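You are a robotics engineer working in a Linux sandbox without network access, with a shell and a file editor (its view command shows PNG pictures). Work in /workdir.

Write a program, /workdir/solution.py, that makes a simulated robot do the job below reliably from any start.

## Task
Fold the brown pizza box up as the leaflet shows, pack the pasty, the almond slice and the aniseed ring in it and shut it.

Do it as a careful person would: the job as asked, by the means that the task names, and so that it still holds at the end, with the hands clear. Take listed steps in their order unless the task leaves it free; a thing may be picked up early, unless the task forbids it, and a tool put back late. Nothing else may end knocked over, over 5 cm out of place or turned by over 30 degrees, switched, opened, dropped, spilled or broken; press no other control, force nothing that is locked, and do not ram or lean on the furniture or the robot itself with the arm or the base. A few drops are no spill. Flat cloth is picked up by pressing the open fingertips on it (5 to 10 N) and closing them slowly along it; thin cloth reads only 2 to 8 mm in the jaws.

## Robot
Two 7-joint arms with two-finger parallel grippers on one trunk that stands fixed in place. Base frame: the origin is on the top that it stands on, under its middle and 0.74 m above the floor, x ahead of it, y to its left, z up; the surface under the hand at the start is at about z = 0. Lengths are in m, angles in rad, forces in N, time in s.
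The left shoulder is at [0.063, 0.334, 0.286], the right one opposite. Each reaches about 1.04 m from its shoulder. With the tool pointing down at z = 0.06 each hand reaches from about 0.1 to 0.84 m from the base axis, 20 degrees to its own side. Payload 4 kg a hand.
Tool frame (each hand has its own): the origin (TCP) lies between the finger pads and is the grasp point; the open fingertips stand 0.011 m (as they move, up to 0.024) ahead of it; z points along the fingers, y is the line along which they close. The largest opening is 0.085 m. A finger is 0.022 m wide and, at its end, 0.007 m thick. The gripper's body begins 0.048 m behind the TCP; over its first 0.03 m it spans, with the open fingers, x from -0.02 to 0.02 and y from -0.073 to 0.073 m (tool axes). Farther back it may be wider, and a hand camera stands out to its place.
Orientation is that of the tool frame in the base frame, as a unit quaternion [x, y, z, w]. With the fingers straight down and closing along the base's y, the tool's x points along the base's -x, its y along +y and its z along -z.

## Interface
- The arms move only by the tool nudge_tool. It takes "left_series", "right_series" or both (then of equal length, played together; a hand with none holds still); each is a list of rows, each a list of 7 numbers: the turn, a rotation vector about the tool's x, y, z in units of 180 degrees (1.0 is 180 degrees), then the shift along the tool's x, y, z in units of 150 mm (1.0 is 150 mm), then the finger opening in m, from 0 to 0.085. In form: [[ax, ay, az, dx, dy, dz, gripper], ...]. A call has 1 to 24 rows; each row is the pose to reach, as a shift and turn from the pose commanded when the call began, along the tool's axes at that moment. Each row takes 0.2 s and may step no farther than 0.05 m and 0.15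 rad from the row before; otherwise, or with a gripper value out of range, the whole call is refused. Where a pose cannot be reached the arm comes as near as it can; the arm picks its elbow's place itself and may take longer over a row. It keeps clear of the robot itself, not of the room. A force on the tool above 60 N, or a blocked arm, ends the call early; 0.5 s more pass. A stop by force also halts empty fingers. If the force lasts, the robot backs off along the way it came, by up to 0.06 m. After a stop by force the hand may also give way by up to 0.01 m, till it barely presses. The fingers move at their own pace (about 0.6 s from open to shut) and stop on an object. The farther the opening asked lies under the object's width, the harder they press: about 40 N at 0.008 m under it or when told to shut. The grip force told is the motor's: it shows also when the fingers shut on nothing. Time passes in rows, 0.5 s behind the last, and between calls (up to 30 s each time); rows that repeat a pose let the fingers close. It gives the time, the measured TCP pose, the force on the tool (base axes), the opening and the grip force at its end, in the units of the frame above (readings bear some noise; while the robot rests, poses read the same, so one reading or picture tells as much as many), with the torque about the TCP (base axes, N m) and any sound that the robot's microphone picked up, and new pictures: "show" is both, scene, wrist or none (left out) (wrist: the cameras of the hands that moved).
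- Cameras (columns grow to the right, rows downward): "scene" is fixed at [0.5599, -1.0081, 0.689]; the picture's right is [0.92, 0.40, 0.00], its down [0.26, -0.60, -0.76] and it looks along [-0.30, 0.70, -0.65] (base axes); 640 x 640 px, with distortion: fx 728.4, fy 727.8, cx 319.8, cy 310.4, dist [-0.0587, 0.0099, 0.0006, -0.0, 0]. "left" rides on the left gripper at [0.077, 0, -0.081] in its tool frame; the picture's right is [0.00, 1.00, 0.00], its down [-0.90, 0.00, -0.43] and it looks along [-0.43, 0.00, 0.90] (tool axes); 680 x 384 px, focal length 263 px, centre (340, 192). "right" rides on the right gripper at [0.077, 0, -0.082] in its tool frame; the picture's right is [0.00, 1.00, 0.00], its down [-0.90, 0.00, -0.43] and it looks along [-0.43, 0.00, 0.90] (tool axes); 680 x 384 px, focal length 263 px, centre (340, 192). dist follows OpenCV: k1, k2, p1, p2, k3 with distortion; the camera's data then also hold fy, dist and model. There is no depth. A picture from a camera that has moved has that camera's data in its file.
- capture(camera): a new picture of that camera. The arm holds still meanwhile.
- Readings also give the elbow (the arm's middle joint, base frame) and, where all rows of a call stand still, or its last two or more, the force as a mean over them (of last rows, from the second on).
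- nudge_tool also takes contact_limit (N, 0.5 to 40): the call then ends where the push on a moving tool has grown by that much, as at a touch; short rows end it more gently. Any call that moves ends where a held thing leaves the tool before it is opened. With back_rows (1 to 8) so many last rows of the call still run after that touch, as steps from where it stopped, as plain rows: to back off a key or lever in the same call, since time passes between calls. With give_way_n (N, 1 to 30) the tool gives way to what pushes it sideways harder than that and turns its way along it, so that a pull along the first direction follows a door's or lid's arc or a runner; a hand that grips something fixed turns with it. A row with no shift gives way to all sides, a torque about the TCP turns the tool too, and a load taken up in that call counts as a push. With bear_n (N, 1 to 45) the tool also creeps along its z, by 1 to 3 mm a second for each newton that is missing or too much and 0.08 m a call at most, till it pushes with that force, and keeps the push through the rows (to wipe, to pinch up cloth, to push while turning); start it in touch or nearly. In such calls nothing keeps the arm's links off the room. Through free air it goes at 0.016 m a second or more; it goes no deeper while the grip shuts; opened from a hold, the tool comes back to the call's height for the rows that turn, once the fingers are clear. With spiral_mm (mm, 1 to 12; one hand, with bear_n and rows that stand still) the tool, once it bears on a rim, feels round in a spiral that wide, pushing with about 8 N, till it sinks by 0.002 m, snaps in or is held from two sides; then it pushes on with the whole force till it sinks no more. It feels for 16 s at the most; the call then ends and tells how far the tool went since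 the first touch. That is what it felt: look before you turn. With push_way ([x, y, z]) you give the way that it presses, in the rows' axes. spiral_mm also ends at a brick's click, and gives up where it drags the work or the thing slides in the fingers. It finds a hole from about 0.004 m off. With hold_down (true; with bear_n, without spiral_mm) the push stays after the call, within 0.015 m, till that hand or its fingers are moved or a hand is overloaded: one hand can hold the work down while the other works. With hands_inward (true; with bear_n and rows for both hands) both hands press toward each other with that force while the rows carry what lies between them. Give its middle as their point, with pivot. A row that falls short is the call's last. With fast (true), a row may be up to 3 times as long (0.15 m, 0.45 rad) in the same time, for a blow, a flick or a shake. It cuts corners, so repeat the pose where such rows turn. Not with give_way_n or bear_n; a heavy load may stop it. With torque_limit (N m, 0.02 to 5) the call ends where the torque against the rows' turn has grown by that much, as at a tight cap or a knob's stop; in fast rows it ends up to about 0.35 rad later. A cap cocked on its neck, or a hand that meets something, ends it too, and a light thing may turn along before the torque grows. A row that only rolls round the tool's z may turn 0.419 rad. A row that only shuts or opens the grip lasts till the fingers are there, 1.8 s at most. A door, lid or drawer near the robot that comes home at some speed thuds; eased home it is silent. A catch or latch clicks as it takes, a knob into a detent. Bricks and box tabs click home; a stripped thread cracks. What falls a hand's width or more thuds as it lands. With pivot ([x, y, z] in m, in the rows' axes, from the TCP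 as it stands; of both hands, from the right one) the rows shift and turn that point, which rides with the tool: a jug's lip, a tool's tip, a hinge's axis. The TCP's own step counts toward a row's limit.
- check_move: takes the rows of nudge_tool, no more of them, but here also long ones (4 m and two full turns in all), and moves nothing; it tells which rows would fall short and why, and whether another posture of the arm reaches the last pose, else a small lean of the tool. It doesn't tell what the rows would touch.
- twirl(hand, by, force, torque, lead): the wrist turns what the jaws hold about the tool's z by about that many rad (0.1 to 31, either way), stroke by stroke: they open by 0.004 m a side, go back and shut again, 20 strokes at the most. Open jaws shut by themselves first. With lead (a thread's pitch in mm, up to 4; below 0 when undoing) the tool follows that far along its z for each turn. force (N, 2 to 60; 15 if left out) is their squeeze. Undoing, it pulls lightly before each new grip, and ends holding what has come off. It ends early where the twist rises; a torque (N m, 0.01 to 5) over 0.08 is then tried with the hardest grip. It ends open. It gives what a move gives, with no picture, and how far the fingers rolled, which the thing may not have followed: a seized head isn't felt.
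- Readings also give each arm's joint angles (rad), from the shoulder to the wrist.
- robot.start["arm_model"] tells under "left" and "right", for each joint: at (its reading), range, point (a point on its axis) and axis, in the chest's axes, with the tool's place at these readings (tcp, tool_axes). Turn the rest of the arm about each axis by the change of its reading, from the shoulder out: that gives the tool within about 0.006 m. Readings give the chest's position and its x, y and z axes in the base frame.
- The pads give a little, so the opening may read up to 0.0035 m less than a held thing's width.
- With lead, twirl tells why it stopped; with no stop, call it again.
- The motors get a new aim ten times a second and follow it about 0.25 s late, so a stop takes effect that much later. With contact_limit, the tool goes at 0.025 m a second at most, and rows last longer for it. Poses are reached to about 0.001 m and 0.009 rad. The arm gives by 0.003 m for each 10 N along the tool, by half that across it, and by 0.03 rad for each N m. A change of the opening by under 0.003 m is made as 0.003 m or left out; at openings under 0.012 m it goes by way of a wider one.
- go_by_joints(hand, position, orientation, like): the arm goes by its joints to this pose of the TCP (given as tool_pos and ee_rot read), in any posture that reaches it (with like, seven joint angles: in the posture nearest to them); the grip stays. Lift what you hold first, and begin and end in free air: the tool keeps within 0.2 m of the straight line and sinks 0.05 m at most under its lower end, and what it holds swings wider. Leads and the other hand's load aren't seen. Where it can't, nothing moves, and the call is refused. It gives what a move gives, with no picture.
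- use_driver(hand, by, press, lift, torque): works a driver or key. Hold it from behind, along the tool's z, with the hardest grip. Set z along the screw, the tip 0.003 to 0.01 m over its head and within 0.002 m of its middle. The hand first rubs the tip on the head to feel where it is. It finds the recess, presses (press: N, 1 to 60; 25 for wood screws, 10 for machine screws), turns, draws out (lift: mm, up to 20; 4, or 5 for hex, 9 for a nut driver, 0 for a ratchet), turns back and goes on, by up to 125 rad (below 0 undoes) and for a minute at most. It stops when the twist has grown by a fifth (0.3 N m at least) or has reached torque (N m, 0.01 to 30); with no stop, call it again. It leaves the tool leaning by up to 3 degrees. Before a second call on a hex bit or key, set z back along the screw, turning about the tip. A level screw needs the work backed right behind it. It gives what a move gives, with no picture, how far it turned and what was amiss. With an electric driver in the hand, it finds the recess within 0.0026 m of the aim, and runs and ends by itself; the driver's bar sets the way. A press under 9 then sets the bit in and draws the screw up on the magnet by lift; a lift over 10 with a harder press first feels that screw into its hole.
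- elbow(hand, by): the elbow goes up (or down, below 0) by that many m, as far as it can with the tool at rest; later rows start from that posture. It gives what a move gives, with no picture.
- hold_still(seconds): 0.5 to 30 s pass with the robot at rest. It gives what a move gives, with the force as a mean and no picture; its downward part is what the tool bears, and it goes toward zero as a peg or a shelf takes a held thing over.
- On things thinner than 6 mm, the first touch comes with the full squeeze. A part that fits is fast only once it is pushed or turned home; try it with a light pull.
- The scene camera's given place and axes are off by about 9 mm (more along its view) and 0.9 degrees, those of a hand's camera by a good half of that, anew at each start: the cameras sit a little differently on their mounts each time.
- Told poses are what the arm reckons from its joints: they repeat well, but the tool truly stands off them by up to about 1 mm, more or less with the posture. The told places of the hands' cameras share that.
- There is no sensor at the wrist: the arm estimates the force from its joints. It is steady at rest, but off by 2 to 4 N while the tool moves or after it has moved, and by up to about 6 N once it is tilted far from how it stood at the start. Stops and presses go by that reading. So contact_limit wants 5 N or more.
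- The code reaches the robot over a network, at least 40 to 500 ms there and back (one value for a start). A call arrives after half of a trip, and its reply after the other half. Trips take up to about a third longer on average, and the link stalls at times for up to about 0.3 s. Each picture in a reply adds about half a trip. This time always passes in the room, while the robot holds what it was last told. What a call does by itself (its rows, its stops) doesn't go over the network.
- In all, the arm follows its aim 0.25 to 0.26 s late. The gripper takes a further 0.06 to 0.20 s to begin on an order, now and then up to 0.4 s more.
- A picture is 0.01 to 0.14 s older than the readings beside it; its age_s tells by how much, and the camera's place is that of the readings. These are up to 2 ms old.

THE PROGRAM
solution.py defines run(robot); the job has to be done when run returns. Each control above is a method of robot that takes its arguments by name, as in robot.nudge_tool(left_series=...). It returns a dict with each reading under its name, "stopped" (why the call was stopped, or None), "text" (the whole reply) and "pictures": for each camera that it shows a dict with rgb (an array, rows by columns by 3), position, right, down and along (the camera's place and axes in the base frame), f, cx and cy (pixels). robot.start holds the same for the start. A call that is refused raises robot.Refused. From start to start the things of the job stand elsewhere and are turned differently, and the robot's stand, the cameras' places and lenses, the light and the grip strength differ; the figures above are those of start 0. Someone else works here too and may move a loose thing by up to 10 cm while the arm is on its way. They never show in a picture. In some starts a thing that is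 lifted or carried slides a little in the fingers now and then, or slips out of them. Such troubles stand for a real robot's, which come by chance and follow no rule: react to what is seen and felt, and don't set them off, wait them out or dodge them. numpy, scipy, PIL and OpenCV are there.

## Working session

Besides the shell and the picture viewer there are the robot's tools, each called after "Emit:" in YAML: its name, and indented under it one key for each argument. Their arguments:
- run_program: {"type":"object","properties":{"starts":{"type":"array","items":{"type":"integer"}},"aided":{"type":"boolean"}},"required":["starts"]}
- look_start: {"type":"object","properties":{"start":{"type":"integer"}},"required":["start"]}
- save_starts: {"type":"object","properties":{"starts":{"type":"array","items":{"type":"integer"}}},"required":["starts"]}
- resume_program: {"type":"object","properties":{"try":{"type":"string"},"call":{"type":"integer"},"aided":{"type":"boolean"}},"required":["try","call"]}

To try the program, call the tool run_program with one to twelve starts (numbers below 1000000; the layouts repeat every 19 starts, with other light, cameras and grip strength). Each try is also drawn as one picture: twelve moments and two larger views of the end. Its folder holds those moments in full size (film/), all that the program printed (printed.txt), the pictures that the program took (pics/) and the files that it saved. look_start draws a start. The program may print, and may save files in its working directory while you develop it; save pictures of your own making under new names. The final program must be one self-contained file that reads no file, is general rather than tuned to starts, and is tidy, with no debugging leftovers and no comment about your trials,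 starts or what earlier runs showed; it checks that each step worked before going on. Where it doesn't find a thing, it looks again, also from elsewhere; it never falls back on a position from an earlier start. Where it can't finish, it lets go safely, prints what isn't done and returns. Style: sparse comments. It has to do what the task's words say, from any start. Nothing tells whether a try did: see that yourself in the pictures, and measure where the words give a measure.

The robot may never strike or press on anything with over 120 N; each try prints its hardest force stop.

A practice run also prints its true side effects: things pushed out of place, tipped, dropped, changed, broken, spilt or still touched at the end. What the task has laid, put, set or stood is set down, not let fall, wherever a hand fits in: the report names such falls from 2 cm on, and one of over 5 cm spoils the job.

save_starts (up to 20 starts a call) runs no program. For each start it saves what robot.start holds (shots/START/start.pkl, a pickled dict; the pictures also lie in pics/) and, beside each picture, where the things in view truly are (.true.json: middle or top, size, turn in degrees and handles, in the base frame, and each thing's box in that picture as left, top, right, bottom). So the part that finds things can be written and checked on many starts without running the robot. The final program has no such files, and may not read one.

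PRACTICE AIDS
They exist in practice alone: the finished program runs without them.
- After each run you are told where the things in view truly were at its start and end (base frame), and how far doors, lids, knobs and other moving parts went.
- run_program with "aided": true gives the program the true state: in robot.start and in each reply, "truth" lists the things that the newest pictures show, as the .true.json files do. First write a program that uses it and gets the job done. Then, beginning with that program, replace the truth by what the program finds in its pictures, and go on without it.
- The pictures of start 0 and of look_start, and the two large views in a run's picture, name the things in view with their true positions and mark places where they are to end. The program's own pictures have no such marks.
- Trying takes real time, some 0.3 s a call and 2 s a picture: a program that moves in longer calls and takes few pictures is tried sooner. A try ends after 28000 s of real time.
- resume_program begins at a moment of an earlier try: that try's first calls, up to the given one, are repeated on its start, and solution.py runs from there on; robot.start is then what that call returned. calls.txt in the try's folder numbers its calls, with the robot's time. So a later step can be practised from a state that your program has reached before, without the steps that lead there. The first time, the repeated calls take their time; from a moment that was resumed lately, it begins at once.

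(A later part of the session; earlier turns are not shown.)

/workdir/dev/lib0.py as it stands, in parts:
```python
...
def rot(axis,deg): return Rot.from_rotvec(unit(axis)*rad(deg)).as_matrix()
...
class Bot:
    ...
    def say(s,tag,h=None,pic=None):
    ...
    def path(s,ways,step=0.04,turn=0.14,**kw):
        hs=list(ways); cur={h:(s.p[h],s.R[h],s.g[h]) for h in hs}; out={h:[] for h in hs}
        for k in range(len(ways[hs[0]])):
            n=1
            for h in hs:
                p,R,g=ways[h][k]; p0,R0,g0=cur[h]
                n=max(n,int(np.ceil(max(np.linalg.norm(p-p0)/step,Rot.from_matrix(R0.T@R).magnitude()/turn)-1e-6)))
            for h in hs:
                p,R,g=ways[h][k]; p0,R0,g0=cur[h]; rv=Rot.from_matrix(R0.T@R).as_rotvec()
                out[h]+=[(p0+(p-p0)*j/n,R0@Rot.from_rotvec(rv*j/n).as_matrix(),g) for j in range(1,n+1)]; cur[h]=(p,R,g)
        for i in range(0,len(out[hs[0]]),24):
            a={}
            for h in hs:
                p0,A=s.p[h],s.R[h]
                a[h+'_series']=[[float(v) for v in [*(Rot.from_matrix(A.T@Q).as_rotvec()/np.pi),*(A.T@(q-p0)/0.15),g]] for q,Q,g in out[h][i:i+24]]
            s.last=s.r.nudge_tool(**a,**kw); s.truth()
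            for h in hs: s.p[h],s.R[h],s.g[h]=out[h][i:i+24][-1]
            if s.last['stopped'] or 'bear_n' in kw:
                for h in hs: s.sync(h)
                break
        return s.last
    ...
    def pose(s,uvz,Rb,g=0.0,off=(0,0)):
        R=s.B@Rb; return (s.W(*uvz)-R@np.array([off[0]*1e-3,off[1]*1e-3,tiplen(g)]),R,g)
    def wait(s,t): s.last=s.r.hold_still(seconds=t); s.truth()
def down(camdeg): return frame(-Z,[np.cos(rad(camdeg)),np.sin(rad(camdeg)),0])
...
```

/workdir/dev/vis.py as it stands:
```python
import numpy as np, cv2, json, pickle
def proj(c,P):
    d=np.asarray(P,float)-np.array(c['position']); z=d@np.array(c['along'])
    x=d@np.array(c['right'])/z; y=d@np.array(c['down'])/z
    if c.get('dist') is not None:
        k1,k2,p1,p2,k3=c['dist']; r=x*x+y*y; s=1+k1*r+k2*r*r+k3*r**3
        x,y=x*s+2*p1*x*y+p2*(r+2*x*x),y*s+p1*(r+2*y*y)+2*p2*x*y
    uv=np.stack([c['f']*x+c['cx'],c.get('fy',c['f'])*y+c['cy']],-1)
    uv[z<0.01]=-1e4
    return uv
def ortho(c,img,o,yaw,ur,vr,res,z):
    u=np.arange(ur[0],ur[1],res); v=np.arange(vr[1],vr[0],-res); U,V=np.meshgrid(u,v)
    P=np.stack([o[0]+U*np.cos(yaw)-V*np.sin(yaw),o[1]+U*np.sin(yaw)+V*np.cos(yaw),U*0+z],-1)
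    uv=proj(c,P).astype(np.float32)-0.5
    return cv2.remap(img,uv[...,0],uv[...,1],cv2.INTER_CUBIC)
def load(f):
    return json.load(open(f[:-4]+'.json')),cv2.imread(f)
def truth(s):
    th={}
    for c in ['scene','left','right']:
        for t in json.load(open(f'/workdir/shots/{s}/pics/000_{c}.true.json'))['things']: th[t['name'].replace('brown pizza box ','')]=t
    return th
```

Emit:
run_program:
  starts: [0]
  aided: true

```text
start 0: the program ran to its end; ended at 157 s after 49 calls; force stops 0; side effects: bake box is still touched; bake box back is still touched; picture: runs/004_start0/film.png
truly, at the start (base frame, m): brown pizza box middle [0.263, -0.376, 0.002], turned 23.0 degrees; pasty middle [0.459, -0.542, 0.023], turned -28.0 degrees; brown pizza box inside top [0.262, -0.375, 0.003], turned 23.0 degrees; almond slice middle [0.499, -0.469, 0.023], turned -28.0 degrees; aniseed ring middle [0.539, -0.394, 0.022], turned -28.0 degrees; brown pizza box leaflet middle [0.42, -0.046, 0.133], turned -32.0 degrees; brown pizza box inner wall middle [0.324, -0.519, 0.002], turned to 0.0 degrees (shut 90.0, open 0.0); baking board middle [0.499, -0.469, 0.006], turned -28.0 degrees; brown pizza box wall top middle [0.315, -0.499, 0.002], turned to 0.0 degrees (shut 90.0, open 0.0); brown pizza box right front ear middle [0.404, -0.438, 0.002], turned to 0.0 degrees (shut 90.0, open 0.0); brown pizza box front wall middle [0.306, -0.478, 0.002], turned to -0.0 degrees (shut 90.0, open 0.0); brown pizza box left front ear middle [0.21, -0.52, 0.002], turned to 0.0 degrees (shut 90.0, open 0.0); brown pizza box right side middle [0.36, -0.335, 0.002], turned to 0.0 degrees (shut 90.0, open 0.0); brown pizza box left side middle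 [0.166, -0.418, 0.002], turned to 0.0 degrees (shut 90.0, open 0.0)
truly, at the end (base frame, m): brown pizza box middle [0.261, -0.376, 0.002], turned 23.0 degrees; pasty middle [0.459, -0.542, 0.023], turned -28.0 degrees; brown pizza box inside top [0.261, -0.374, 0.003], turned 23.0 degrees; almond slice middle [0.499, -0.469, 0.023], turned -28.0 degrees; aniseed ring middle [0.539, -0.394, 0.022], turned -28.0 degrees; brown pizza box back wall middle [0.218, -0.274, 0.002], turned to 0.0 degrees (shut 90.0, open 0.0); brown pizza box right side middle [0.359, -0.335, 0.002], turned to 0.0 degrees (shut 90.0, open 0.0); brown pizza box left back ear middle [0.122, -0.315, 0.002], turned to 0.1 degrees (shut 90.0, open 0.0); brown pizza box right front ear middle [0.402, -0.438, 0.002], turned to 0.0 degrees (shut 90.0, open 0.0); brown pizza box lid middle [0.177, -0.177, 0.002], turned to -0.0 degrees (shut 90.0, open 0.0); brown pizza box right back ear middle [0.316, -0.234, 0.002], turned to 0.1 degrees (shut 90.0, open 0.0); brown pizza box left side middle [0.164, -0.417, 0.002], turned to 0.1 degrees (shut 90.0, open 0.0); brown pizza box left lid wing middle [0.088, -0.212, 0.002], turned to 0.0 degrees (shut 90.0, open 0.0); baking board middle [0.499, -0.469, 0.006], turned -28.0 degrees; brown pizza box right lid wing middle [0.265, -0.137, 0.002], turned to -0.0 degrees (shut 90.0, open 0.0); brown pizza box front wall middle [0.305, -0.478, 0.002], turned to 0.0 degrees (shut 90.0, open 0.0)
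truly, parts that move: brown pizza box inner wall turns from 90 (shut) to 0 (open) degrees: 0 at the start, 0 to 0 on the way, 0 at the end; brown pizza box wall top turns from 90 (shut) to 0 (open) degrees: 0 at the start, 0 to 0 on the way, -0 at the end; brown pizza box right front ear turns from 90 (shut) to 0 (open) degrees: 0 at the start, 0 to 0 on the way, 0 at the end; brown pizza box front wall turns from 90 (shut) to 0 (open) degrees: -0 at the start, -0 to -0 on the way, 0 at the end; brown pizza box left front ear turns from 90 (shut) to 0 (open) degrees: 0 at the start, 0 to 0 on the way, -0 at the end; brown pizza box right side turns from 90 (shut) to 0 (open) degrees: 0 at the start, 0 to 0 on the way, 0 at the end; brown pizza box left side turns from 90 (shut) to 0 (open) degrees: 0 at the start, 0 to 0.1 on the way, 0.1 at the end; brown pizza box back wall turns from 90 (shut) to 0 (open) degrees: 0 at the start, 0 to 0 on the way, 0 at the end
.4   1.4] F[ 0.5 -0.4  0.8] g0.0
26s a5:  box[-0.3  1.2  2. ] y23.0 t0 | r tip[129.7 -30.2   4.3] F[ 0.4 -0.3 -0.2] g0.0
27s a10:  box[-0.3  1.2  2. ] y23.0 t0 | r tip[129.8 -30.3   7.9] F[ 0.7 -0.4 -1.3] g0.0
28s a15:  box[-0.3  1.2  2. ] y23.0 t0 | r tip[128.8 -30.4  10.2] F[ 1.2 -1.  -1.8] g0.0
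30s a20:  box[-0.3  1.2  2. ] y23.0 t0 | r tip[128.  -30.5  13.7] F[ 1.3 -0.1 -1.6] g0.0
31s a30:  box[-0.3  1.2  2. ] y23.0 t0 | r tip[125.  -29.8  19.5] F[ 1.4 -0.3 -0.7] g0.0
33s a40:  box[-0.3  1.2  2. ] y23.0 t0 | r tip[121.8 -29.6  24.3] F[ 1.3 -1.  -0.9] g0.0
34s a50:  box[-0.3  1.2  2. ] y23.0 t0 | r tip[117.3 -29.9  28.4] F[ 1.6 -1.2 -0.6] g0.0
34s pic:  box[-0.3  1.2  2. ] y23.0 t0
36s off:  box[-0.3  1.2  2. ] y23.0 t0 | r tip[142.1 -29.6  35.6] F[ 0.7  0.3 -0.6] g0.0
42s wait:  box[-0.3  1.2  2. ] y23.0 t0 | r tip[141.8 -29.8  35.6] F[ 0.7  0.3 -0.7] g0.0
46s push100,12:  box[-0.7  0.3  2. ] y23.0 t0 | r tip[107.2 -29.6  12.6] F[1.2 0.7 0. ] g0.0
47s off:  box[-0.7  0.3  2. ] y23.0 t0 | r tip[141.7 -29.9  35.2] F[0.6 0.1 1.9] g0.0
53s wait:  box[-0.7  0.3  2. ] y23.0 t0
57s push90,15:  box[-0.7  0.3  2. ] y23.0 t0 | r tip[ 96.7 -29.8  15.1] F[ 2.6 -1.3  0.3] g0.0
59s off:  box[-0.7  0.3  2. ] y23.0 t0 | r tip[141.7 -30.   35. ] F[ 1.1 -1.7 -0.1] g0.0
64s wait:  box[-0.7  0.3  2. ] y23.0 t0
69s push85,20:  box[-0.7  0.3  2. ] y23.0 t0 | r tip[ 92.2 -29.9  19.7] F[ 1.8 -0.6  0.5] g0.0
71s off:  box[-0.7  0.3  2. ] y23.0 t0 | r tip[142.  -30.   34.9] F[ 0.4 -0.6  0.3] g0.0
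76s wait:  box[-0.7  0.3  2. ] y23.0 t0
80s push80,20:  box[-0.7  0.3  2. ] y23.0 t0 | r tip[ 86.7 -29.5  20.3] F[ 1.4 -1.4  0.5] g0.0
82s off:  box[-0.7  0.3  2. ] y23.0 t0 | r tip[142.2 -30.1  35.6] F[ 0.6 -0.6 -0.4] g0.0
88s wait:  box[-0.7  0.3  2. ] y23.0 t0
93s push72,20:  box[-0.7  0.3  2. ] y23.0 t0 | r tip[ 79.6 -29.9  20.4] F[0.4 0.4 0.3] g0.0
95s off:  box[-0.7  0.3  2. ] y23.0 t0 | r tip[141.8 -29.9  34.6] F[ 0.9 -0.6  0.9] g0.0
100s wait:  box[-0.7  0.3  2. ] y23.0 t0
105s push65,20:  box[-0.7  0.3  2. ] y23.0 t0 | r tip[ 71.2 -29.9  20.3] F[ 2.8 -0.4 -0.1] g0.0
108s off:  box[-0.3  1.2  2. ] y23.0 t0 | r tip[141.8 -29.6  35. ] F[ 1.8  0.2 -0.3] g0.0
113s wait:  box[-0.7  0.3  2. ] y23.0 t0
118s push60,12:  box[-1.6  0.7  2. ] y23.0 t0 | r tip[ 67.3 -29.7  12.3] F[ 2.1 -1.   1.5] g0.0
120s off:  box[-1.6  0.7  2. ] y23.0 t0 | r tip[142.2 -29.7  35.5] F[ 1.6 -0.5  1. ] g0.0
126s wait:  box[-1.6  0.7  2. ] y23.0 t0
157s wait:  box[-1.6  0.7  2. ] y23.0 t0
242.04071617126465
```

```bash
cd /workdir; head -20 runs/004_start0/printed.txt; ls runs/004_start0/pics; python3 -c "
import cv2,glob,numpy as np
fs=sorted(glob.glob('runs/004_start0/pics/*t.png'))[2:];print(fs)
a=[cv2.imread(f) for f in fs]
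f=sorted(glob.glob('runs/004_start0/film/*'))
b=[cv2.resize(cv2.imread(f[i]),(680,680)) for i in (1,2,4)];print(cv2.imread(f[0]).shape)
cv2.imwrite('pics/a.png',np.vstack([np.hstack(a[:3]),np.hstack(b)]))
"
```

```text
5s above:  box[ 0.2 -0.1  2. ] y23.0 t0 | l tip[-20.5  82.6   8.4] F[-0.6  1.4  6.4] g0.0
7s hold:  box[-0.7  0.3  2. ] y23.0 t0 | l tip[-20.6  83.1   8.5] F[ 1.2 -0.2  3.8] g0.0 stopped in row 5 (left hand): the force on the tool changed by as much as was asked; the commanded pose now lies on the row's line, as far along as the tool got
10s above:  box[-0.3  1.2  2. ] y23.0 t0 | r tip[142.  -30.5   6.4] F[ 1.  -0.7  1.6] g0.0
12s z3:  box[-0.3  1.2  2. ] y23.0 t0 | r tip[142.  -30.2   3.6] F[0.4 0.  1.3] g0.0
13s z2:  box[-0.3  1.2  2. ] y23.0 t0 | r tip[142.  -30.4   2.5] F[ 0.5 -0.2  1.8] g0.0
14s z1:  box[-0.3  1.2  2. ] y23.0 t0 | r tip[141.9 -30.4   1.4] F[ 1.  -0.1  1.4] g0.0
15s z0:  box[-0.3  1.2  2. ] y23.0 t0 | r tip[141.9 -30.2   0.6] F[ 0.7 -0.5  1.7] g0.0
16s z-1:  box[-0.3  1.2  2. ] y23.0 t0 | r tip[142.  -30.4  -0.5] F[ 1.4 -0.4  1.9] g0.0
18s z-2:  box[-0.3  1.2  2. ] y23.0 t0 | r tip[142.  -30.4  -0.5] F[ 1.  -0.1  4.3] g0.0
19s z1:  box[-0.3  1.2  2. ] y23.0 t0 | r tip[141.4 -30.6   1.5] F[ 1.7 -0.4  1.2] g0.0
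20s u127:  box[-0.3  1.2  2. ] y23.0 t0 | r tip[134.5 -30.4   1.2] F[ 1.9 -0.9  1.2] g0.0
21s u126:  box[-0.3  1.2  2. ] y23.0 t0 | r tip[132.7 -30.    1.1] F[ 1.1 -0.4  0.6] g0.0
22s u125:  box[-0.3  1.2  2. ] y23.0 t0 | r tip[131.9 -30.2   1. ] F[ 0.8 -0.4  0.4] g0.0
24s u124:  box[-0.3  1.2  2. ] y23.0 t0 | r tip[130.9 -30.2   1.3] F[ 0.7 -0.5  0.8] g0.0
25s u123:  box[-0.3  1.2  2. ] y23.0 t0 | r tip[129.9 -30.4   1.4] F[ 0.5 -0.4  0.8] g0.0
26s a5:  box[-0.3  1.2  2. ] y23.0 t0 | r tip[129.7 -30.2   4.3] F[ 0.4 -0.3 -0.2] g0.0
27s a10:  box[-0.3  1.2  2. ] y23.0 t0 | r tip[129.8 -30.3   7.9] F[ 0.7 -0.4 -1.3] g0.0
28s a15:  box[-0.3  1.2  2. ] y23.0 t0 | r tip[128.8 -30.4  10.2] F[ 1.2 -1.  -1.8] g0.0
30s a20:  box[-0.3  1.2  2. ] y23.0 t0 | r tip[128.  -30.5  13.7] F[ 1.3 -0.1 -1.6] g0.0
31s a30:  box[-0.3  1.2  2. ] y23.0 t0 | r tip[125.  -29.8  19.5] F[ 1.4 -0.3 -0.7] g0.0
000_left.json
000_left.png
000_right.json
000_right.png
000_scene.json
000_scene.png
005_right.json
005_right.png
005_scene.json
005_scene.png
029_left.json
029_left.png
069_left.json
069_left.png
['runs/004_start0/pics/005_right.png', 'runs/004_start0/pics/029_left.png', 'runs/004_start0/pics/069_left.png']
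(400, 640, 3)
```

View /workdir/pics/a.png

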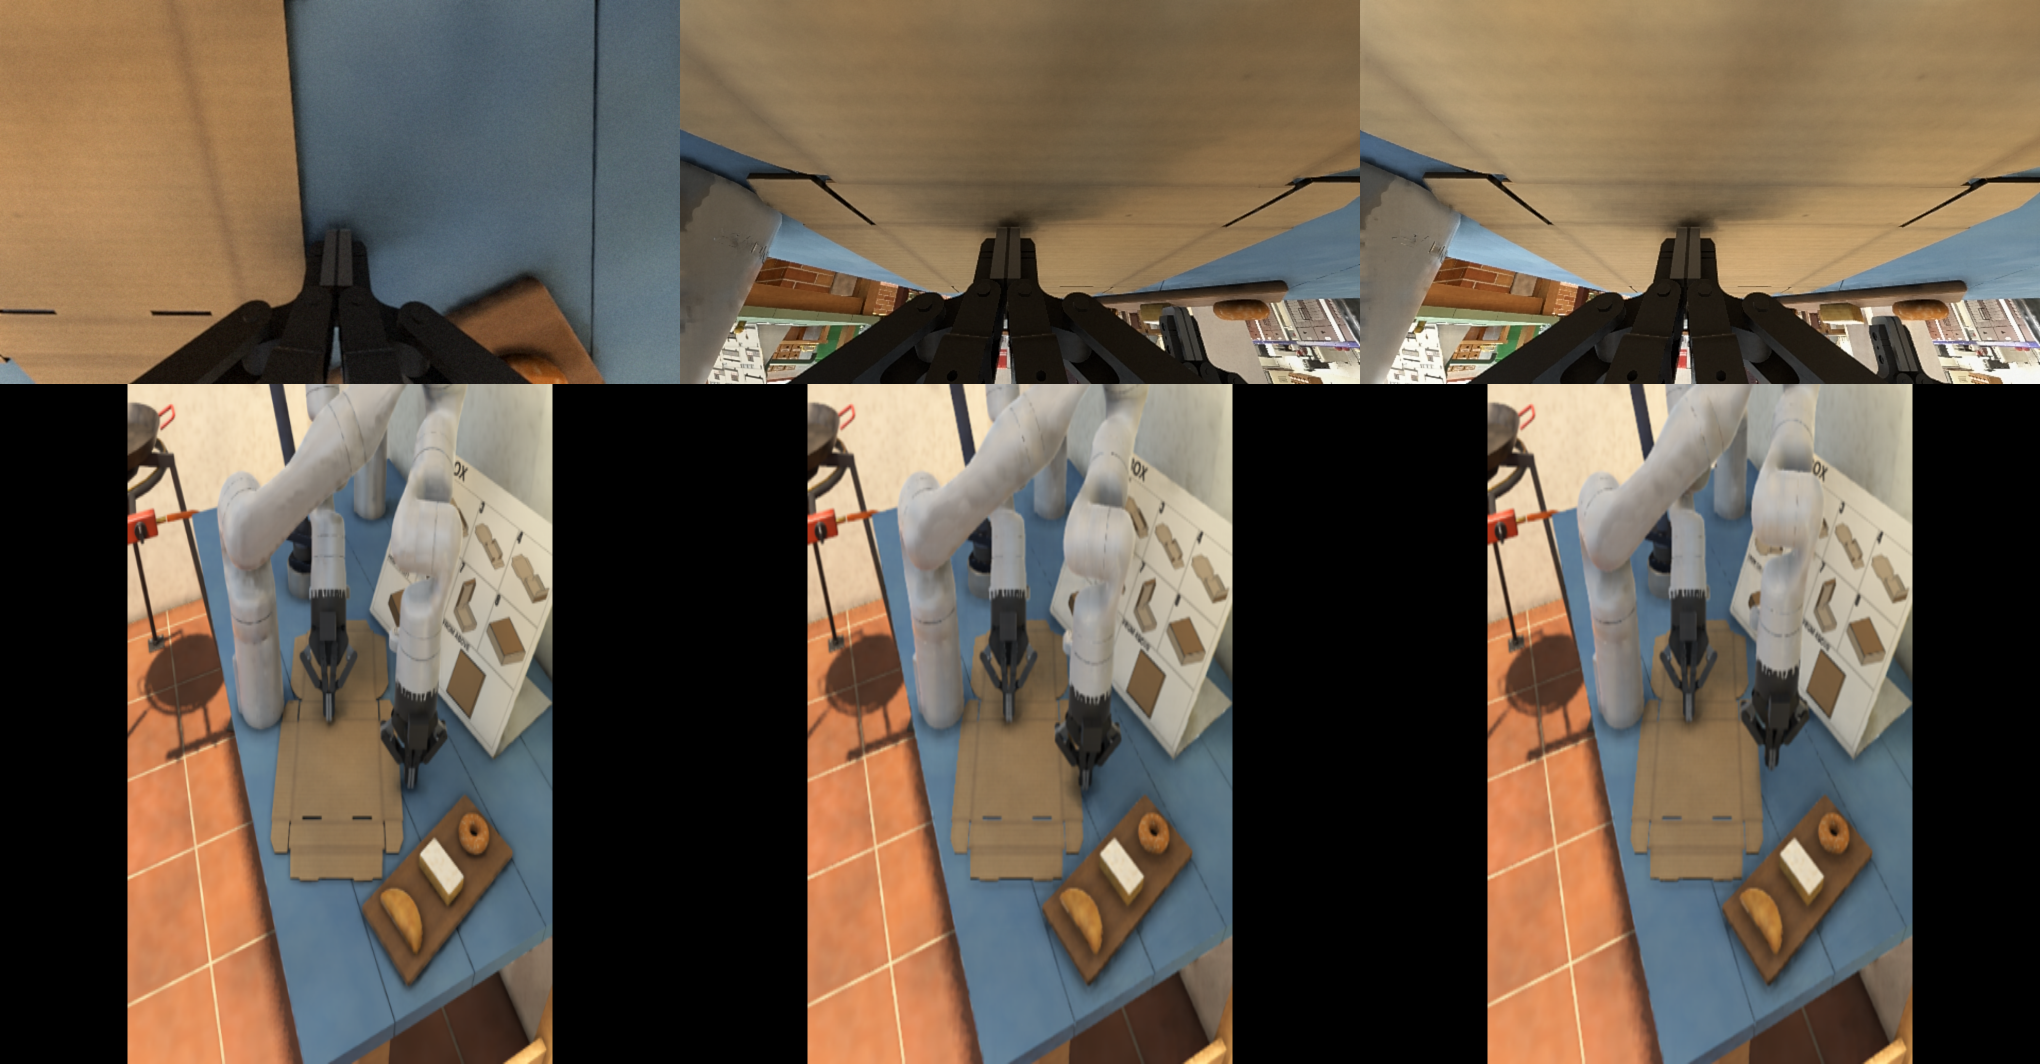

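```bash
cd /workdir; python3 - <<'EOF'
import sys; sys.path.insert(0,'dev')
from vis import *
ims=[]
for f,vr in (('011',(-0.19,0.0)),('013',(0.04,0.23)),('014',(0.16,0.35))):
    c,img=load(f'runs/003_start1/pics/{f}_right.png')
    res=0.0003
    o=ortho(c,img,(0.345,-0.4187),np.radians(17.3),(-0.14,0.14),vr,res,0.003)[:630]
    o=cv2.convertScaleAbs(o,alpha=1.7)
    for u in range(-140,141,10):
        x=int((u/1000+0.14)/res); 
        for v in range(int(vr[0]*1000),int(vr[1]*1000)+1,10):
            y=int((vr[1]-v/1000)/res); cv2.circle(o,(x,y),1,(0,0,255),-1)
            if u==-140: cv2.putText(o,str(v),(0,y),0,0.35,(255,255,255))
        if u%20==0: cv2.putText(o,str(u),(x-10,12),0,0.35,(255,255,255))
    ims.append(o)
c,img=load('runs/004_start0/pics/029_left.png')
ims.append(cv2.convertScaleAbs(cv2.resize(img[200:384,200:473],ims[0].shape[1::-1],interpolation=cv2.INTER_CUBIC),alpha=1.5))
cv2.imwrite('pics/a.png',np.vstack([np.hstack(ims[:2]),np.hstack(ims[2:])]))
EOF
```

```text
(no output)
```

View /workdir/pics/a.png

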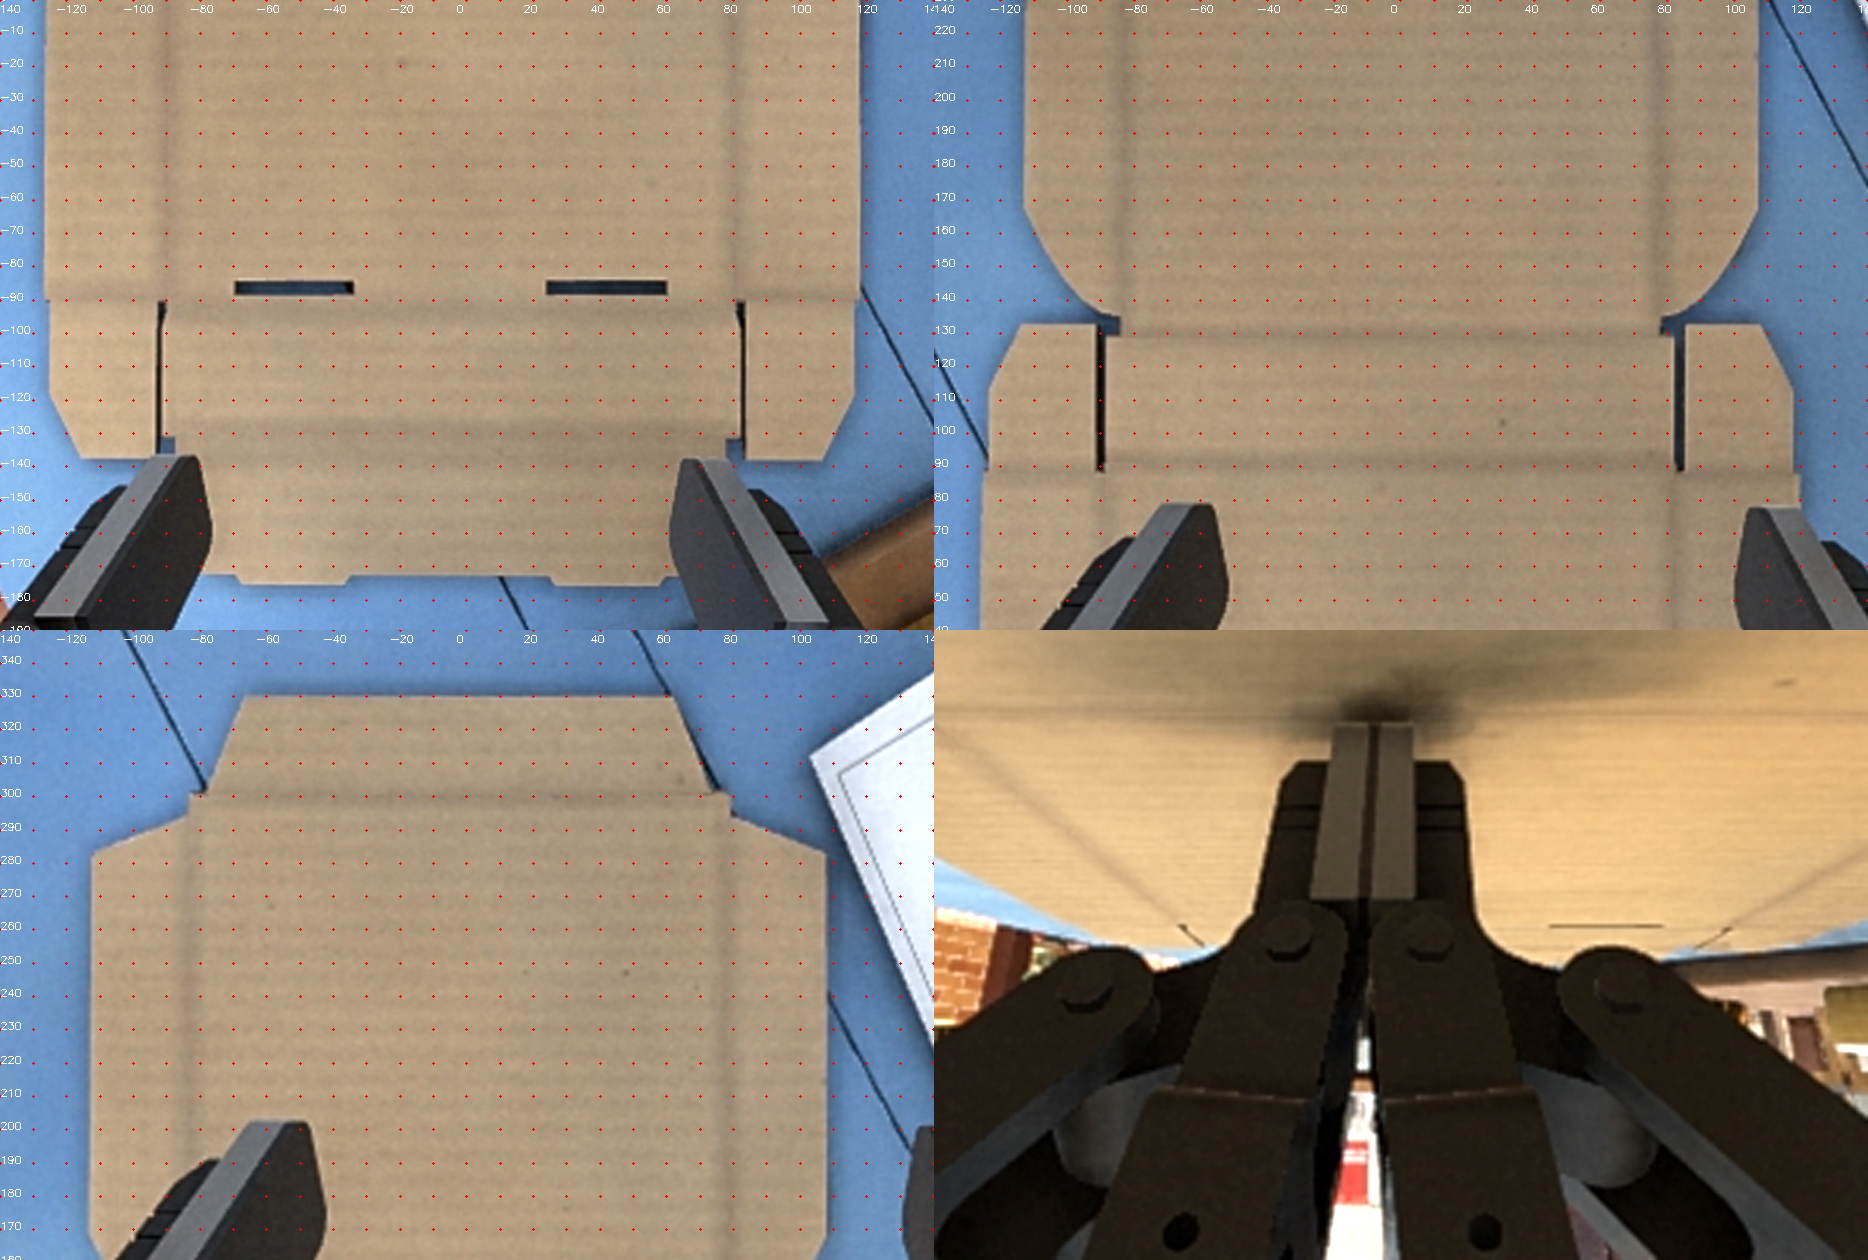

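```bash
cd /workdir; cat > dev/e2.py <<'EOF'
def run(robot):
    b=Bot(robot); t0=time.time()
    RL=rot(X,-35)@down(90)
    b.path({'left':[(b.p['left']+[-0.1,-0.05,0.08],b.R['left'],0),b.pose((0,80,150),RL),b.pose((0,80,12),RL,off=(11,0))]})
    b.path({'left':[b.pose((0,80,-1.5),RL,off=(11,0))]},step=0.004); b.say('hold','left')
    RR=rot(Y,8)@down(90)
    sg=np.sign(RR[0,1]); g=0.085; off=(0,42.5*sg)
    P=lambda u,z,v=0,t=8: b.pose((u,v,z),rot(Y,t)@down(90),g,off)
    b.path({'right':[P(132,100),P(132,6),P(132,1)]}); b.say('above','right')
    for u in (124,123,122,121):
        b.path({'right':[P(u,0.8)]*2}); b.say(f'u{u}','right')
    for a in (5,10,20,30,40,50):
        b.path({'right':[P(86.5+34.5*np.cos(rad(a)),0.8+34.5*np.sin(rad(a)))]*2},step=0.003); b.say(f'a{a}','right')
    b.say('pic',pic='right')
    b.path({'right':[P(135,35)]},step=0.01); b.say('off','right')
    if b.now['right side']['now']<5: return
    b.wait(3); b.say('wait')
    b.path({'right':[P(135,2),P(115,2)]},step=0.01)
    for u,z in ((100,12),(90,15),(85,20),(80,20),(72,20),(65,18),(60,12)):
        b.path({'right':[P(u+12,z-3),P(u,z)]},step=0.006); b.say(f'push{u},{z}','right')
        b.path({'right':[P(u+35,z)]},step=0.01); b.say('off')
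    b.wait(10); b.say('wait',pic='right')
    print(time.time()-t0)
EOF
cat dev/lib0.py dev/e2.py > solution.py
```

```text
(no output)
```

Emit:
run_program:
  starts: [0]
  aided: true

```text
start 0: the program ran to its end; ended at 23 s after 15 calls; force stops 0; side effects: bake box is still touched; picture: runs/005_start0/film.png
truly, at the start (base frame, m): brown pizza box middle [0.263, -0.376, 0.002], turned 23.0 degrees; pasty middle [0.459, -0.542, 0.023], turned -28.0 degrees; brown pizza box inside top [0.262, -0.375, 0.003], turned 23.0 degrees; almond slice middle [0.499, -0.469, 0.023], turned -28.0 degrees; aniseed ring middle [0.539, -0.394, 0.022], turned -28.0 degrees; brown pizza box leaflet middle [0.42, -0.046, 0.133], turned -32.0 degrees; brown pizza box inner wall middle [0.324, -0.519, 0.002], turned to 0.0 degrees (shut 90.0, open 0.0); baking board middle [0.499, -0.469, 0.006], turned -28.0 degrees; brown pizza box wall top middle [0.315, -0.499, 0.002], turned to 0.0 degrees (shut 90.0, open 0.0); brown pizza box right front ear middle [0.404, -0.438, 0.002], turned to 0.0 degrees (shut 90.0, open 0.0); brown pizza box front wall middle [0.306, -0.478, 0.002], turned to -0.0 degrees (shut 90.0, open 0.0); brown pizza box left front ear middle [0.21, -0.52, 0.002], turned to 0.0 degrees (shut 90.0, open 0.0); brown pizza box right side middle [0.36, -0.335, 0.002], turned to 0.0 degrees (shut 90.0, open 0.0); brown pizza box left side middle [0.166, -0.418, 0.002], turned to 0.0 degrees (shut 90.0, open 0.0)
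truly, at the end (base frame, m): brown pizza box middle [0.263, -0.377, 0.002], turned 23.0 degrees; pasty middle [0.459, -0.542, 0.023], turned -28.0 degrees; brown pizza box inside top [0.262, -0.376, 0.003], turned 23.0 degrees; almond slice middle [0.499, -0.469, 0.023], turned -28.0 degrees; aniseed ring middle [0.539, -0.394, 0.022], turned -28.0 degrees; brown pizza box back wall middle [0.219, -0.275, 0.002], turned to 0.0 degrees (shut 90.0, open 0.0); brown pizza box right side middle [0.36, -0.336, 0.002], turned to 0.0 degrees (shut 90.0, open 0.0); brown pizza box right back ear middle [0.316, -0.235, 0.002], turned to 0.1 degrees (shut 90.0, open 0.0); brown pizza box left back ear middle [0.123, -0.317, 0.002], turned to 0.0 degrees (shut 90.0, open 0.0); brown pizza box right front ear middle [0.404, -0.438, 0.002], turned to 0.0 degrees (shut 90.0, open 0.0); brown pizza box lid middle [0.178, -0.178, 0.002], turned to -0.0 degrees (shut 90.0, open 0.0); brown pizza box left side middle [0.166, -0.419, 0.002], turned to 0.0 degrees (shut 90.0, open 0.0); brown pizza box front wall middle [0.306, -0.479, 0.002], turned to -0.0 degrees (shut 90.0, open 0.0); brown pizza box right lid wing middle [0.265, -0.138, 0.002], turned to -0.0 degrees (shut 90.0, open 0.0); brown pizza box left lid wing middle [0.088, -0.214, 0.002], turned to 0.0 degrees (shut 90.0, open 0.0); brown pizza box wall top middle [0.315, -0.5, 0.002], turned to -0.0 degrees (shut 90.0, open 0.0)
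truly, parts that move: brown pizza box inner wall turns from 90 (shut) to 0 (open) degrees: 0 at the start, 0 to 0 on the way, -0 at the end; brown pizza box wall top turns from 90 (shut) to 0 (open) degrees: 0 at the start, 0 to 0 on the way, -0 at the end; brown pizza box right front ear turns from 90 (shut) to 0 (open) degrees: 0 at the start, 0 to 0 on the way, 0 at the end; brown pizza box front wall turns from 90 (shut) to 0 (open) degrees: -0 at the start, -0 to -0 on the way, -0 at the end; brown pizza box left front ear turns from 90 (shut) to 0 (open) degrees: 0 at the start, 0 to 0 on the way, -0 at the end; brown pizza box right side turns from 90 (shut) to 0 (open) degrees: 0 at the start, 0 to 0.1 on the way, 0 at the end; brown pizza box left side turns from 90 (shut) to 0 (open) degrees: 0 at the start, 0 to 0 on the way, 0 at the end; brown pizza box back wall turns from 90 (shut) to 0 (open) degrees: -0 at the start, -0 to -0 on the way, 0 at the end
6s hold:  box[-0.2 -1.   2. ] y23.0 t0 | l tip[ 0.  70.4  8.6] F[0.2 4.8 9. ] g0.0
9s above:  box[-0.2 -1.   2. ] y23.0 t0 | r tip[89.2 -0.6  6.7] F[0.9 0.5 0.4] g85.3
10s u124:  box[-0.2 -1.   2. ] y23.0 t0 | r tip[81.9 -0.   7.2] F[0.9 0.3 0.2] g85.3
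11s u123:  box[-0.2 -1.   2. ] y23.0 t0 | r tip[81.2 -0.3  6.8] F[ 1.8 -0.2  0.1] g85.3
12s u122:  box[-0.2 -1.   2. ] y23.0 t0 | r tip[80.2 -0.   7.6] F[1.  0.6 2.7] g85.3
13s u121:  box[-0.2 -1.   2. ] y23.0 t0 | r tip[80.1 -0.1  7.8] F[2.1 0.6 2.8] g85.3
14s a5:  box[-0.2 -1.   2. ] y23.0 t0 | r tip[78.5 -0.1 10.2] F[0.8 0.3 0.4] g85.3
16s a10:  box[-0.2 -1.   2. ] y23.0 t0 | r tip[78.8  0.1 12.8] F[ 1.  -0.9  0.2] g85.3
17s a20:  box[-0.2 -1.   2. ] y23.0 t0 | r tip[77.3  0.6 18.6] F[ 0.3 -0.8  0.2] g85.3
18s a30:  box[-0.2 -1.   2. ] y23.0 t0 | r tip[74.3  0.5 24. ] F[0.7 0.6 0.9] g85.3
20s a40:  box[-0.2 -1.   2. ] y23.0 t0 | r tip[71.3 -0.  29.4] F[ 1.5 -0.5  0.9] g85.3
21s a50:  box[-0.2 -1.   2. ] y23.0 t0 | r tip[66.6  0.3 33.3] F[1.3 0.5 0.3] g85.3
21s pic:  box[-0.2 -1.   2. ] y23.0 t0
23s off:  box[-0.2 -1.   2. ] y23.0 t0 | r tip[92.8  0.3 41.7] F[-0.2 -1.  -0.6] g85.3
```

```bash
cd /workdir; cat > dev/e2.py <<'EOF'
def run(robot):
    b=Bot(robot); t0=time.time()
    RL=rot(X,-35)@down(90)
    b.path({'left':[(b.p['left']+[-0.1,-0.05,0.08],b.R['left'],0),b.pose((0,80,150),RL),b.pose((0,80,12),RL,off=(11,0))]})
    b.path({'left':[b.pose((0,80,-2.5),RL,off=(11,0))]},step=0.004); b.say('hold','left')
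    RR=rot(Y,8)@down(90)
    sg=np.sign(RR[0,1]); g=0.085; off=(0,42.5*sg)
    for t in (5,12):
        P=lambda u,z,v=0: b.pose((u,v,z),rot(Y,t)@down(90),g,off)
        z0=7*np.sin(rad(t))
        b.path({'right':[P(132,50),P(132,6),P(132,1)]}); b.say('above','right')
        for z in (-1,-2,-3):
            b.path({'right':[P(132,z0+z)]*2}); b.say(f'z{z}','right')
        for u in (124,122.5,121,120):
            b.path({'right':[P(u,z0-1.5)]*2}); b.say(f'u{u}','right')
        b.say('pic',pic='right')
        for a in (3,6,10,20,35,50):
            b.path({'right':[P(86.5+33.5*np.cos(rad(a)),z0-1.5+33.5*np.sin(rad(a)))]*2},step=0.003); b.say(f'a{a}','right')
        b.path({'right':[P(135,35)]},step=0.01); b.say('off','right')
        if b.now['right side']['now']>5: break
    else: return
    b.wait(3); b.say('wait')
    b.path({'right':[P(135,2),P(115,2)]},step=0.01)
    for u,z in ((100,12),(90,15),(85,20),(80,20),(72,20),(65,18),(60,12)):
        b.path({'right':[P(u+12,z-3),P(u,z)]},step=0.006); b.say(f'push{u},{z}','right')
        b.path({'right':[P(u+35,z)]},step=0.01); b.say('off')
    b.wait(10); b.say('wait',pic='right')
    print(time.time()-t0)
EOF
cat dev/lib0.py dev/e2.py > solution.py
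```

```text
(no output)
```

Emit:
run_program:
  starts: [0]
  aided: true

```text
start 0: the program ran to its end; ended at 41 s after 34 calls; force stops 0; side effects: bake box is still touched; picture: runs/006_start0/film.png
truly, at the start (base frame, m): brown pizza box middle [0.263, -0.376, 0.002], turned 23.0 degrees; pasty middle [0.459, -0.542, 0.023], turned -28.0 degrees; brown pizza box inside top [0.262, -0.375, 0.003], turned 23.0 degrees; almond slice middle [0.499, -0.469, 0.023], turned -28.0 degrees; aniseed ring middle [0.539, -0.394, 0.022], turned -28.0 degrees; brown pizza box leaflet middle [0.42, -0.046, 0.133], turned -32.0 degrees; brown pizza box inner wall middle [0.324, -0.519, 0.002], turned to 0.0 degrees (shut 90.0, open 0.0); baking board middle [0.499, -0.469, 0.006], turned -28.0 degrees; brown pizza box wall top middle [0.315, -0.499, 0.002], turned to 0.0 degrees (shut 90.0, open 0.0); brown pizza box right front ear middle [0.404, -0.438, 0.002], turned to 0.0 degrees (shut 90.0, open 0.0); brown pizza box front wall middle [0.306, -0.478, 0.002], turned to -0.0 degrees (shut 90.0, open 0.0); brown pizza box left front ear middle [0.21, -0.52, 0.002], turned to 0.0 degrees (shut 90.0, open 0.0); brown pizza box right side middle [0.36, -0.335, 0.002], turned to 0.0 degrees (shut 90.0, open 0.0); brown pizza box left side middle [0.166, -0.418, 0.002], turned to 0.0 degrees (shut 90.0, open 0.0)
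truly, at the end (base frame, m): brown pizza box middle [0.26, -0.379, 0.002], turned 23.0 degrees; pasty middle [0.459, -0.542, 0.023], turned -28.0 degrees; brown pizza box inside top [0.259, -0.377, 0.003], turned 23.0 degrees; almond slice middle [0.499, -0.469, 0.023], turned -28.0 degrees; aniseed ring middle [0.539, -0.394, 0.022], turned -28.0 degrees; brown pizza box back wall middle [0.218, -0.277, 0.002], turned to 0.1 degrees (shut 90.0, open 0.0); brown pizza box right side middle [0.358, -0.338, 0.002], turned to 0.9 degrees (shut 90.0, open 0.0); brown pizza box right back ear middle [0.315, -0.237, 0.002], turned to 0.3 degrees (shut 90.0, open 0.0); brown pizza box left back ear middle [0.121, -0.318, 0.002], turned to 0.6 degrees (shut 90.0, open 0.0); brown pizza box lid middle [0.177, -0.179, 0.002], turned to -0.0 degrees (shut 90.0, open 0.0); brown pizza box left side middle [0.162, -0.419, 0.002], turned to 0.0 degrees (shut 90.0, open 0.0); brown pizza box right front ear middle [0.4, -0.442, 0.002], turned to -0.0 degrees (shut 90.0, open 0.0); brown pizza box right lid wing middle [0.265, -0.14, 0.002], turned to 0.0 degrees (shut 90.0, open 0.0); brown pizza box left lid wing middle [0.087, -0.214, 0.002], turned to 0.0 degrees (shut 90.0, open 0.0); brown pizza box front wall middle [0.303, -0.481, 0.002], turned to -0.0 degrees (shut 90.0, open 0.0); brown pizza box wall top middle [0.311, -0.502, 0.002], turned to -0.0 degrees (shut 90.0, open 0.0)
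truly, parts that move: brown pizza box inner wall turns from 90 (shut) to 0 (open) degrees: 0 at the start, 0 to 0 on the way, -0 at the end; brown pizza box wall top turns from 90 (shut) to 0 (open) degrees: 0 at the start, 0 to 0 on the way, -0 at the end; brown pizza box right front ear turns from 90 (shut) to 0 (open) degrees: 0 at the start, 0 to 0 on the way, -0 at the end; brown pizza box front wall turns from 90 (shut) to 0 (open) degrees: -0 at the start, -0 to -0 on the way, -0 at the end; brown pizza box left front ear turns from 90 (shut) to 0 (open) degrees: 0 at the start, 0 to 0 on the way, -0 at the end; brown pizza box right side turns from 90 (shut) to 0 (open) degrees: 0 at the start, 0 to 4 on the way, 0.9 at the end; brown pizza box left side turns from 90 (shut) to 0 (open) degrees: 0 at the start, 0 to 0 on the way, 0 at the end; brown pizza box back wall turns from 90 (shut) to 0 (open) degrees: -0 at the start, -0 to 0.7 on the way, 0.1 at the end
. ] y23.0 t0 | r tip[79.8 -0.2  4. ] F[ 3.1 -0.6 -0.2] g85.3
16s u120:  box[-1.5 -1.6  2. ] y23.0 t0 | r tip[79.3 -0.6  3.7] F[ 5.1 -0.3  1.4] g85.3
16s pic:  box[-1.5 -1.6  2. ] y23.0 t0
17s a3: rs=1 box[-2.4 -1.2  2. ] y23.0 t0 | r tip[78.4 -1.   4.8] F[ 3.7 -2.2 -1.1] g85.3
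18s a6: rs=3 box[-3.7 -1.7  2. ] y23.0 t0 | r tip[78.1 -0.9  6.2] F[ 3.9 -1.8 -1.6] g85.3
19s a10: lbe=1 rs=4 bw=1 box[-3.7 -1.7  3. ] y23.0 t1 | r tip[77.6 -0.7  8. ] F[ 4.5 -1.6 -1.6] g85.3
20s a20: lbe=1 rs=1 box[-3.7 -1.7  2. ] y23.0 t0 | r tip[75.5  0.2 14.5] F[ 1.2  0.2 -0.3] g85.3
22s a35: lbe=1 rs=1 box[-3.7 -1.7  2. ] y23.0 t0 | r tip[71.5 -0.1 22.6] F[1.9 0.1 0.2] g85.3
23s a50: lbe=1 rs=1 box[-3.7 -1.7  2. ] y23.0 t0 | r tip[65.7 -0.3 28.9] F[ 0.4 -0.8  0.2] g85.3
24s off: lbe=1 rs=1 box[-3.7 -1.7  2. ] y23.0 t0 | r tip[93.   0.1 39.1] F[0.6 0.4 1. ] g85.3
25s above: lbe=1 rs=1 box[-3.7 -1.7  2. ] y23.0 t0 | r tip[92.  -0.1 48. ] F[ 0.5 -0.6  0.4] g85.3 right hand out of reach, approached as far as the arm can: row 1 (row 1: the arm would meet the other arm; short by 0.011 m and 0.07 rad)
26s z-1: lbe=1 rs=1 box[-3.7 -1.7  2. ] y23.0 t0 | r tip[91.9  0.1 46.9] F[ 0.6 -0.3  0.8] g85.3
27s z-2: lbe=1 rs=1 box[-3.7 -1.7  2. ] y23.0 t0 | r tip[92.  -0.2 45.9] F[ 0.8 -0.1  0.9] g85.3
28s z-3: lbe=1 rs=1 box[-3.7 -1.7  2. ] y23.0 t0 | r tip[92.  -0.2 44.9] F[ 0.9 -0.8  0.2] g85.3
29s u124: lbe=1 rs=1 box[-3.7 -1.7  2. ] y23.0 t0 | r tip[83.4 -0.1 46.7] F[ 1.1 -0.4 -0.2] g85.3
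30s u122.5: lbe=1 rs=1 box[-3.7 -1.7  2. ] y23.0 t0 | r tip[82.  -0.2 46.2] F[ 1.4 -0.9 -0.1] g85.3
31s u121: lbe=1 rs=1 box[-3.7 -1.7  2. ] y23.0 t0 | r tip[80.6 -0.  46.2] F[ 1.5 -1.2  0.6] g85.3
32s u120: lbe=1 rs=1 box[-3.7 -1.7  2. ] y23.0 t0 | r tip[79.9 -0.2 46.2] F[ 1.6 -1.1  0.3] g85.3
32s pic: lbe=1 rs=1 box[-3.7 -1.7  2. ] y23.0 t0
34s a3: lbe=1 rs=1 box[-3.7 -1.7  2. ] y23.0 t0 | r tip[79.3 -0.  47.7] F[ 1.1 -0.8  0.5] g85.3
34s a6: lbe=1 rs=1 box[-3.7 -1.7  2. ] y23.0 t0 | r tip[79.5 -0.1 49.7] F[ 0.5 -0.6  0. ] g85.3
36s a10: lbe=1 rs=1 box[-3.7 -1.7  2. ] y23.0 t0 | r tip[78.5 -0.1 51.7] F[ 1.3  0.1 -0.8] g85.3
37s a20: lbe=1 rs=1 box[-3.7 -1.7  2. ] y23.0 t0 | r tip[76.9 -0.3 56.9] F[ 0.9  0.1 -0.6] g85.3
38s a35: lbe=1 rs=1 box[-3.7 -1.7  2. ] y23.0 t0 | r tip[72.4  0.3 64.3] F[ 1.   0.1 -0.6] g85.3
40s a50: lbe=1 rs=1 box[-3.7 -1.7  2. ] y23.0 t0 | r tip[65.9  0.3 70.9] F[ 0.8 -0.6 -0.5] g85.3
41s off: lbe=1 rs=1 box[-3.7 -1.7  2. ] y23.0 t0 | r tip[91.2  0.3 81.7] F[-0.2 -0.5  0.9] g85.3
```

```bash
cd /workdir; head -9 runs/006_start0/printed.txt; python3 - <<'EOF'
s=open('dev/lib0.py').read()
s=s.replace("""            for h in hs: s.p[h],s.R[h],s.g[h]=out[h][i:i+24][-1]
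            if s.last['stopped'] or 'bear_n' in kw:""","""            for h in hs: s.p[h],s.R[h],s.g[h]=out[h][i:i+24][-1]
            s.log.append({k:v for k,v in s.last.items() if k!='pictures'}|{'way':{h:out[h][i:i+24] for h in hs}}); pickle.dump(s.log,open('log.pkl','wb'))
            if s.last['stopped'] or 'bear_n' in kw or 'out of reach' in s.last['text']:""").replace("s.T={}\n","s.T={}; s.log=[]\n")
open('dev/lib0.py','w').write(s)
EOF
cat > dev/e2.py <<'EOF'
def run(robot):
    b=Bot(robot); t0=time.time()
    RL=rot(X,-42)@down(90); G=0.085
    b.path({'left':[(b.p['left']+[-0.1,-0.05,0.08],b.R['left'],G),b.pose((0,75,170),RL,G),b.pose((0,75,12),RL,G,off=(11,0))]})
    b.path({'left':[b.pose((0,75,-4.5),RL,G,off=(11,0))]},step=0.004); b.say('hold','left')
    RR=rot(Y,8)@down(90)
    sg=np.sign(RR[0,1]); g=0.06; off=(0,30*sg)
    for t,r in ((6,33),(6,31)):
        P=lambda u,z,v=-10: b.pose((u,v,z),rot(Y,t)@down(90),g,off)
        z0=7*np.sin(rad(t))
        b.path({'right':[P(132,50),P(132,6),P(132,z0-1.5)]}); b.say('above','right')
        b.path({'right':[P(86.5+r,z0-1.5)]},step=0.004); b.say(f'u','right')
        for a in (5,10,15,20,30,45):
            b.path({'right':[P(86.5+r*np.cos(rad(a)),z0-1.5+r*np.sin(rad(a)))]},step=0.003); b.say(f'a{a}','right')
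        b.say('pic',pic='right')
        b.path({'right':[P(135,35)]},step=0.01); b.say('off','right')
        if b.now['right side']['now']>5: break
    else: return
    b.wait(3); b.say('wait')
    b.path({'right':[P(135,1),P(115,1)]},step=0.01)
    for u,z in ((100,12),(90,15),(85,20),(80,20),(72,20),(65,18),(60,12)):
        b.path({'right':[P(u+12,z-3),P(u,z)]},step=0.006); b.say(f'push{u},{z}','right')
        b.path({'right':[P(u+35,z)]},step=0.01); b.say('off')
    b.wait(10); b.say('wait',pic='right')
    print(time.time()-t0)
EOF
cat dev/lib0.py dev/e2.py > solution.py
```

```text
6s hold:  box[-0.2 -1.   2. ] y23.0 t0 | l tip[ 0.1 70.1  8.6] F[0.4 5.5 9.8] g0.0
9s above:  box[-0.2 -1.   2. ] y23.0 t0 | r tip[89.4 -0.3  4.7] F[ 0.8 -0.2  0.4] g85.3
10s z-1:  box[-0.2 -1.   2. ] y23.0 t0 | r tip[89.4 -0.3  4.2] F[ 1.  -0.1  0.5] g85.3
11s z-2:  box[-0.2 -1.   2. ] y23.0 t0 | r tip[89.3 -0.4  4. ] F[ 0.5 -0.3  2.5] g85.3
12s z-3:  box[-0.2 -1.   2. ] y23.0 t0 | r tip[90.2 -0.4  3.4] F[ 1.  -0.5  4. ] g85.7
13s u124:  box[-0.2 -1.   2. ] y23.0 t0 | r tip[81.7  0.7  3.8] F[0.7 0.4 0.8] g85.3
14s u122.5:  box[-0.2 -1.   2. ] y23.0 t0 | r tip[81.6  0.5  3.5] F[1.8 0.1 2.3] g85.3
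15s u121:  box[-1.5 -1.6  2. ] y23.0 t0 | r tip[79.8 -0.2  4. ] F[ 3.1 -0.6 -0.2] g85.3
16s u120:  box[-1.5 -1.6  2. ] y23.0 t0 | r tip[79.3 -0.6  3.7] F[ 5.1 -0.3  1.4] g85.3
```

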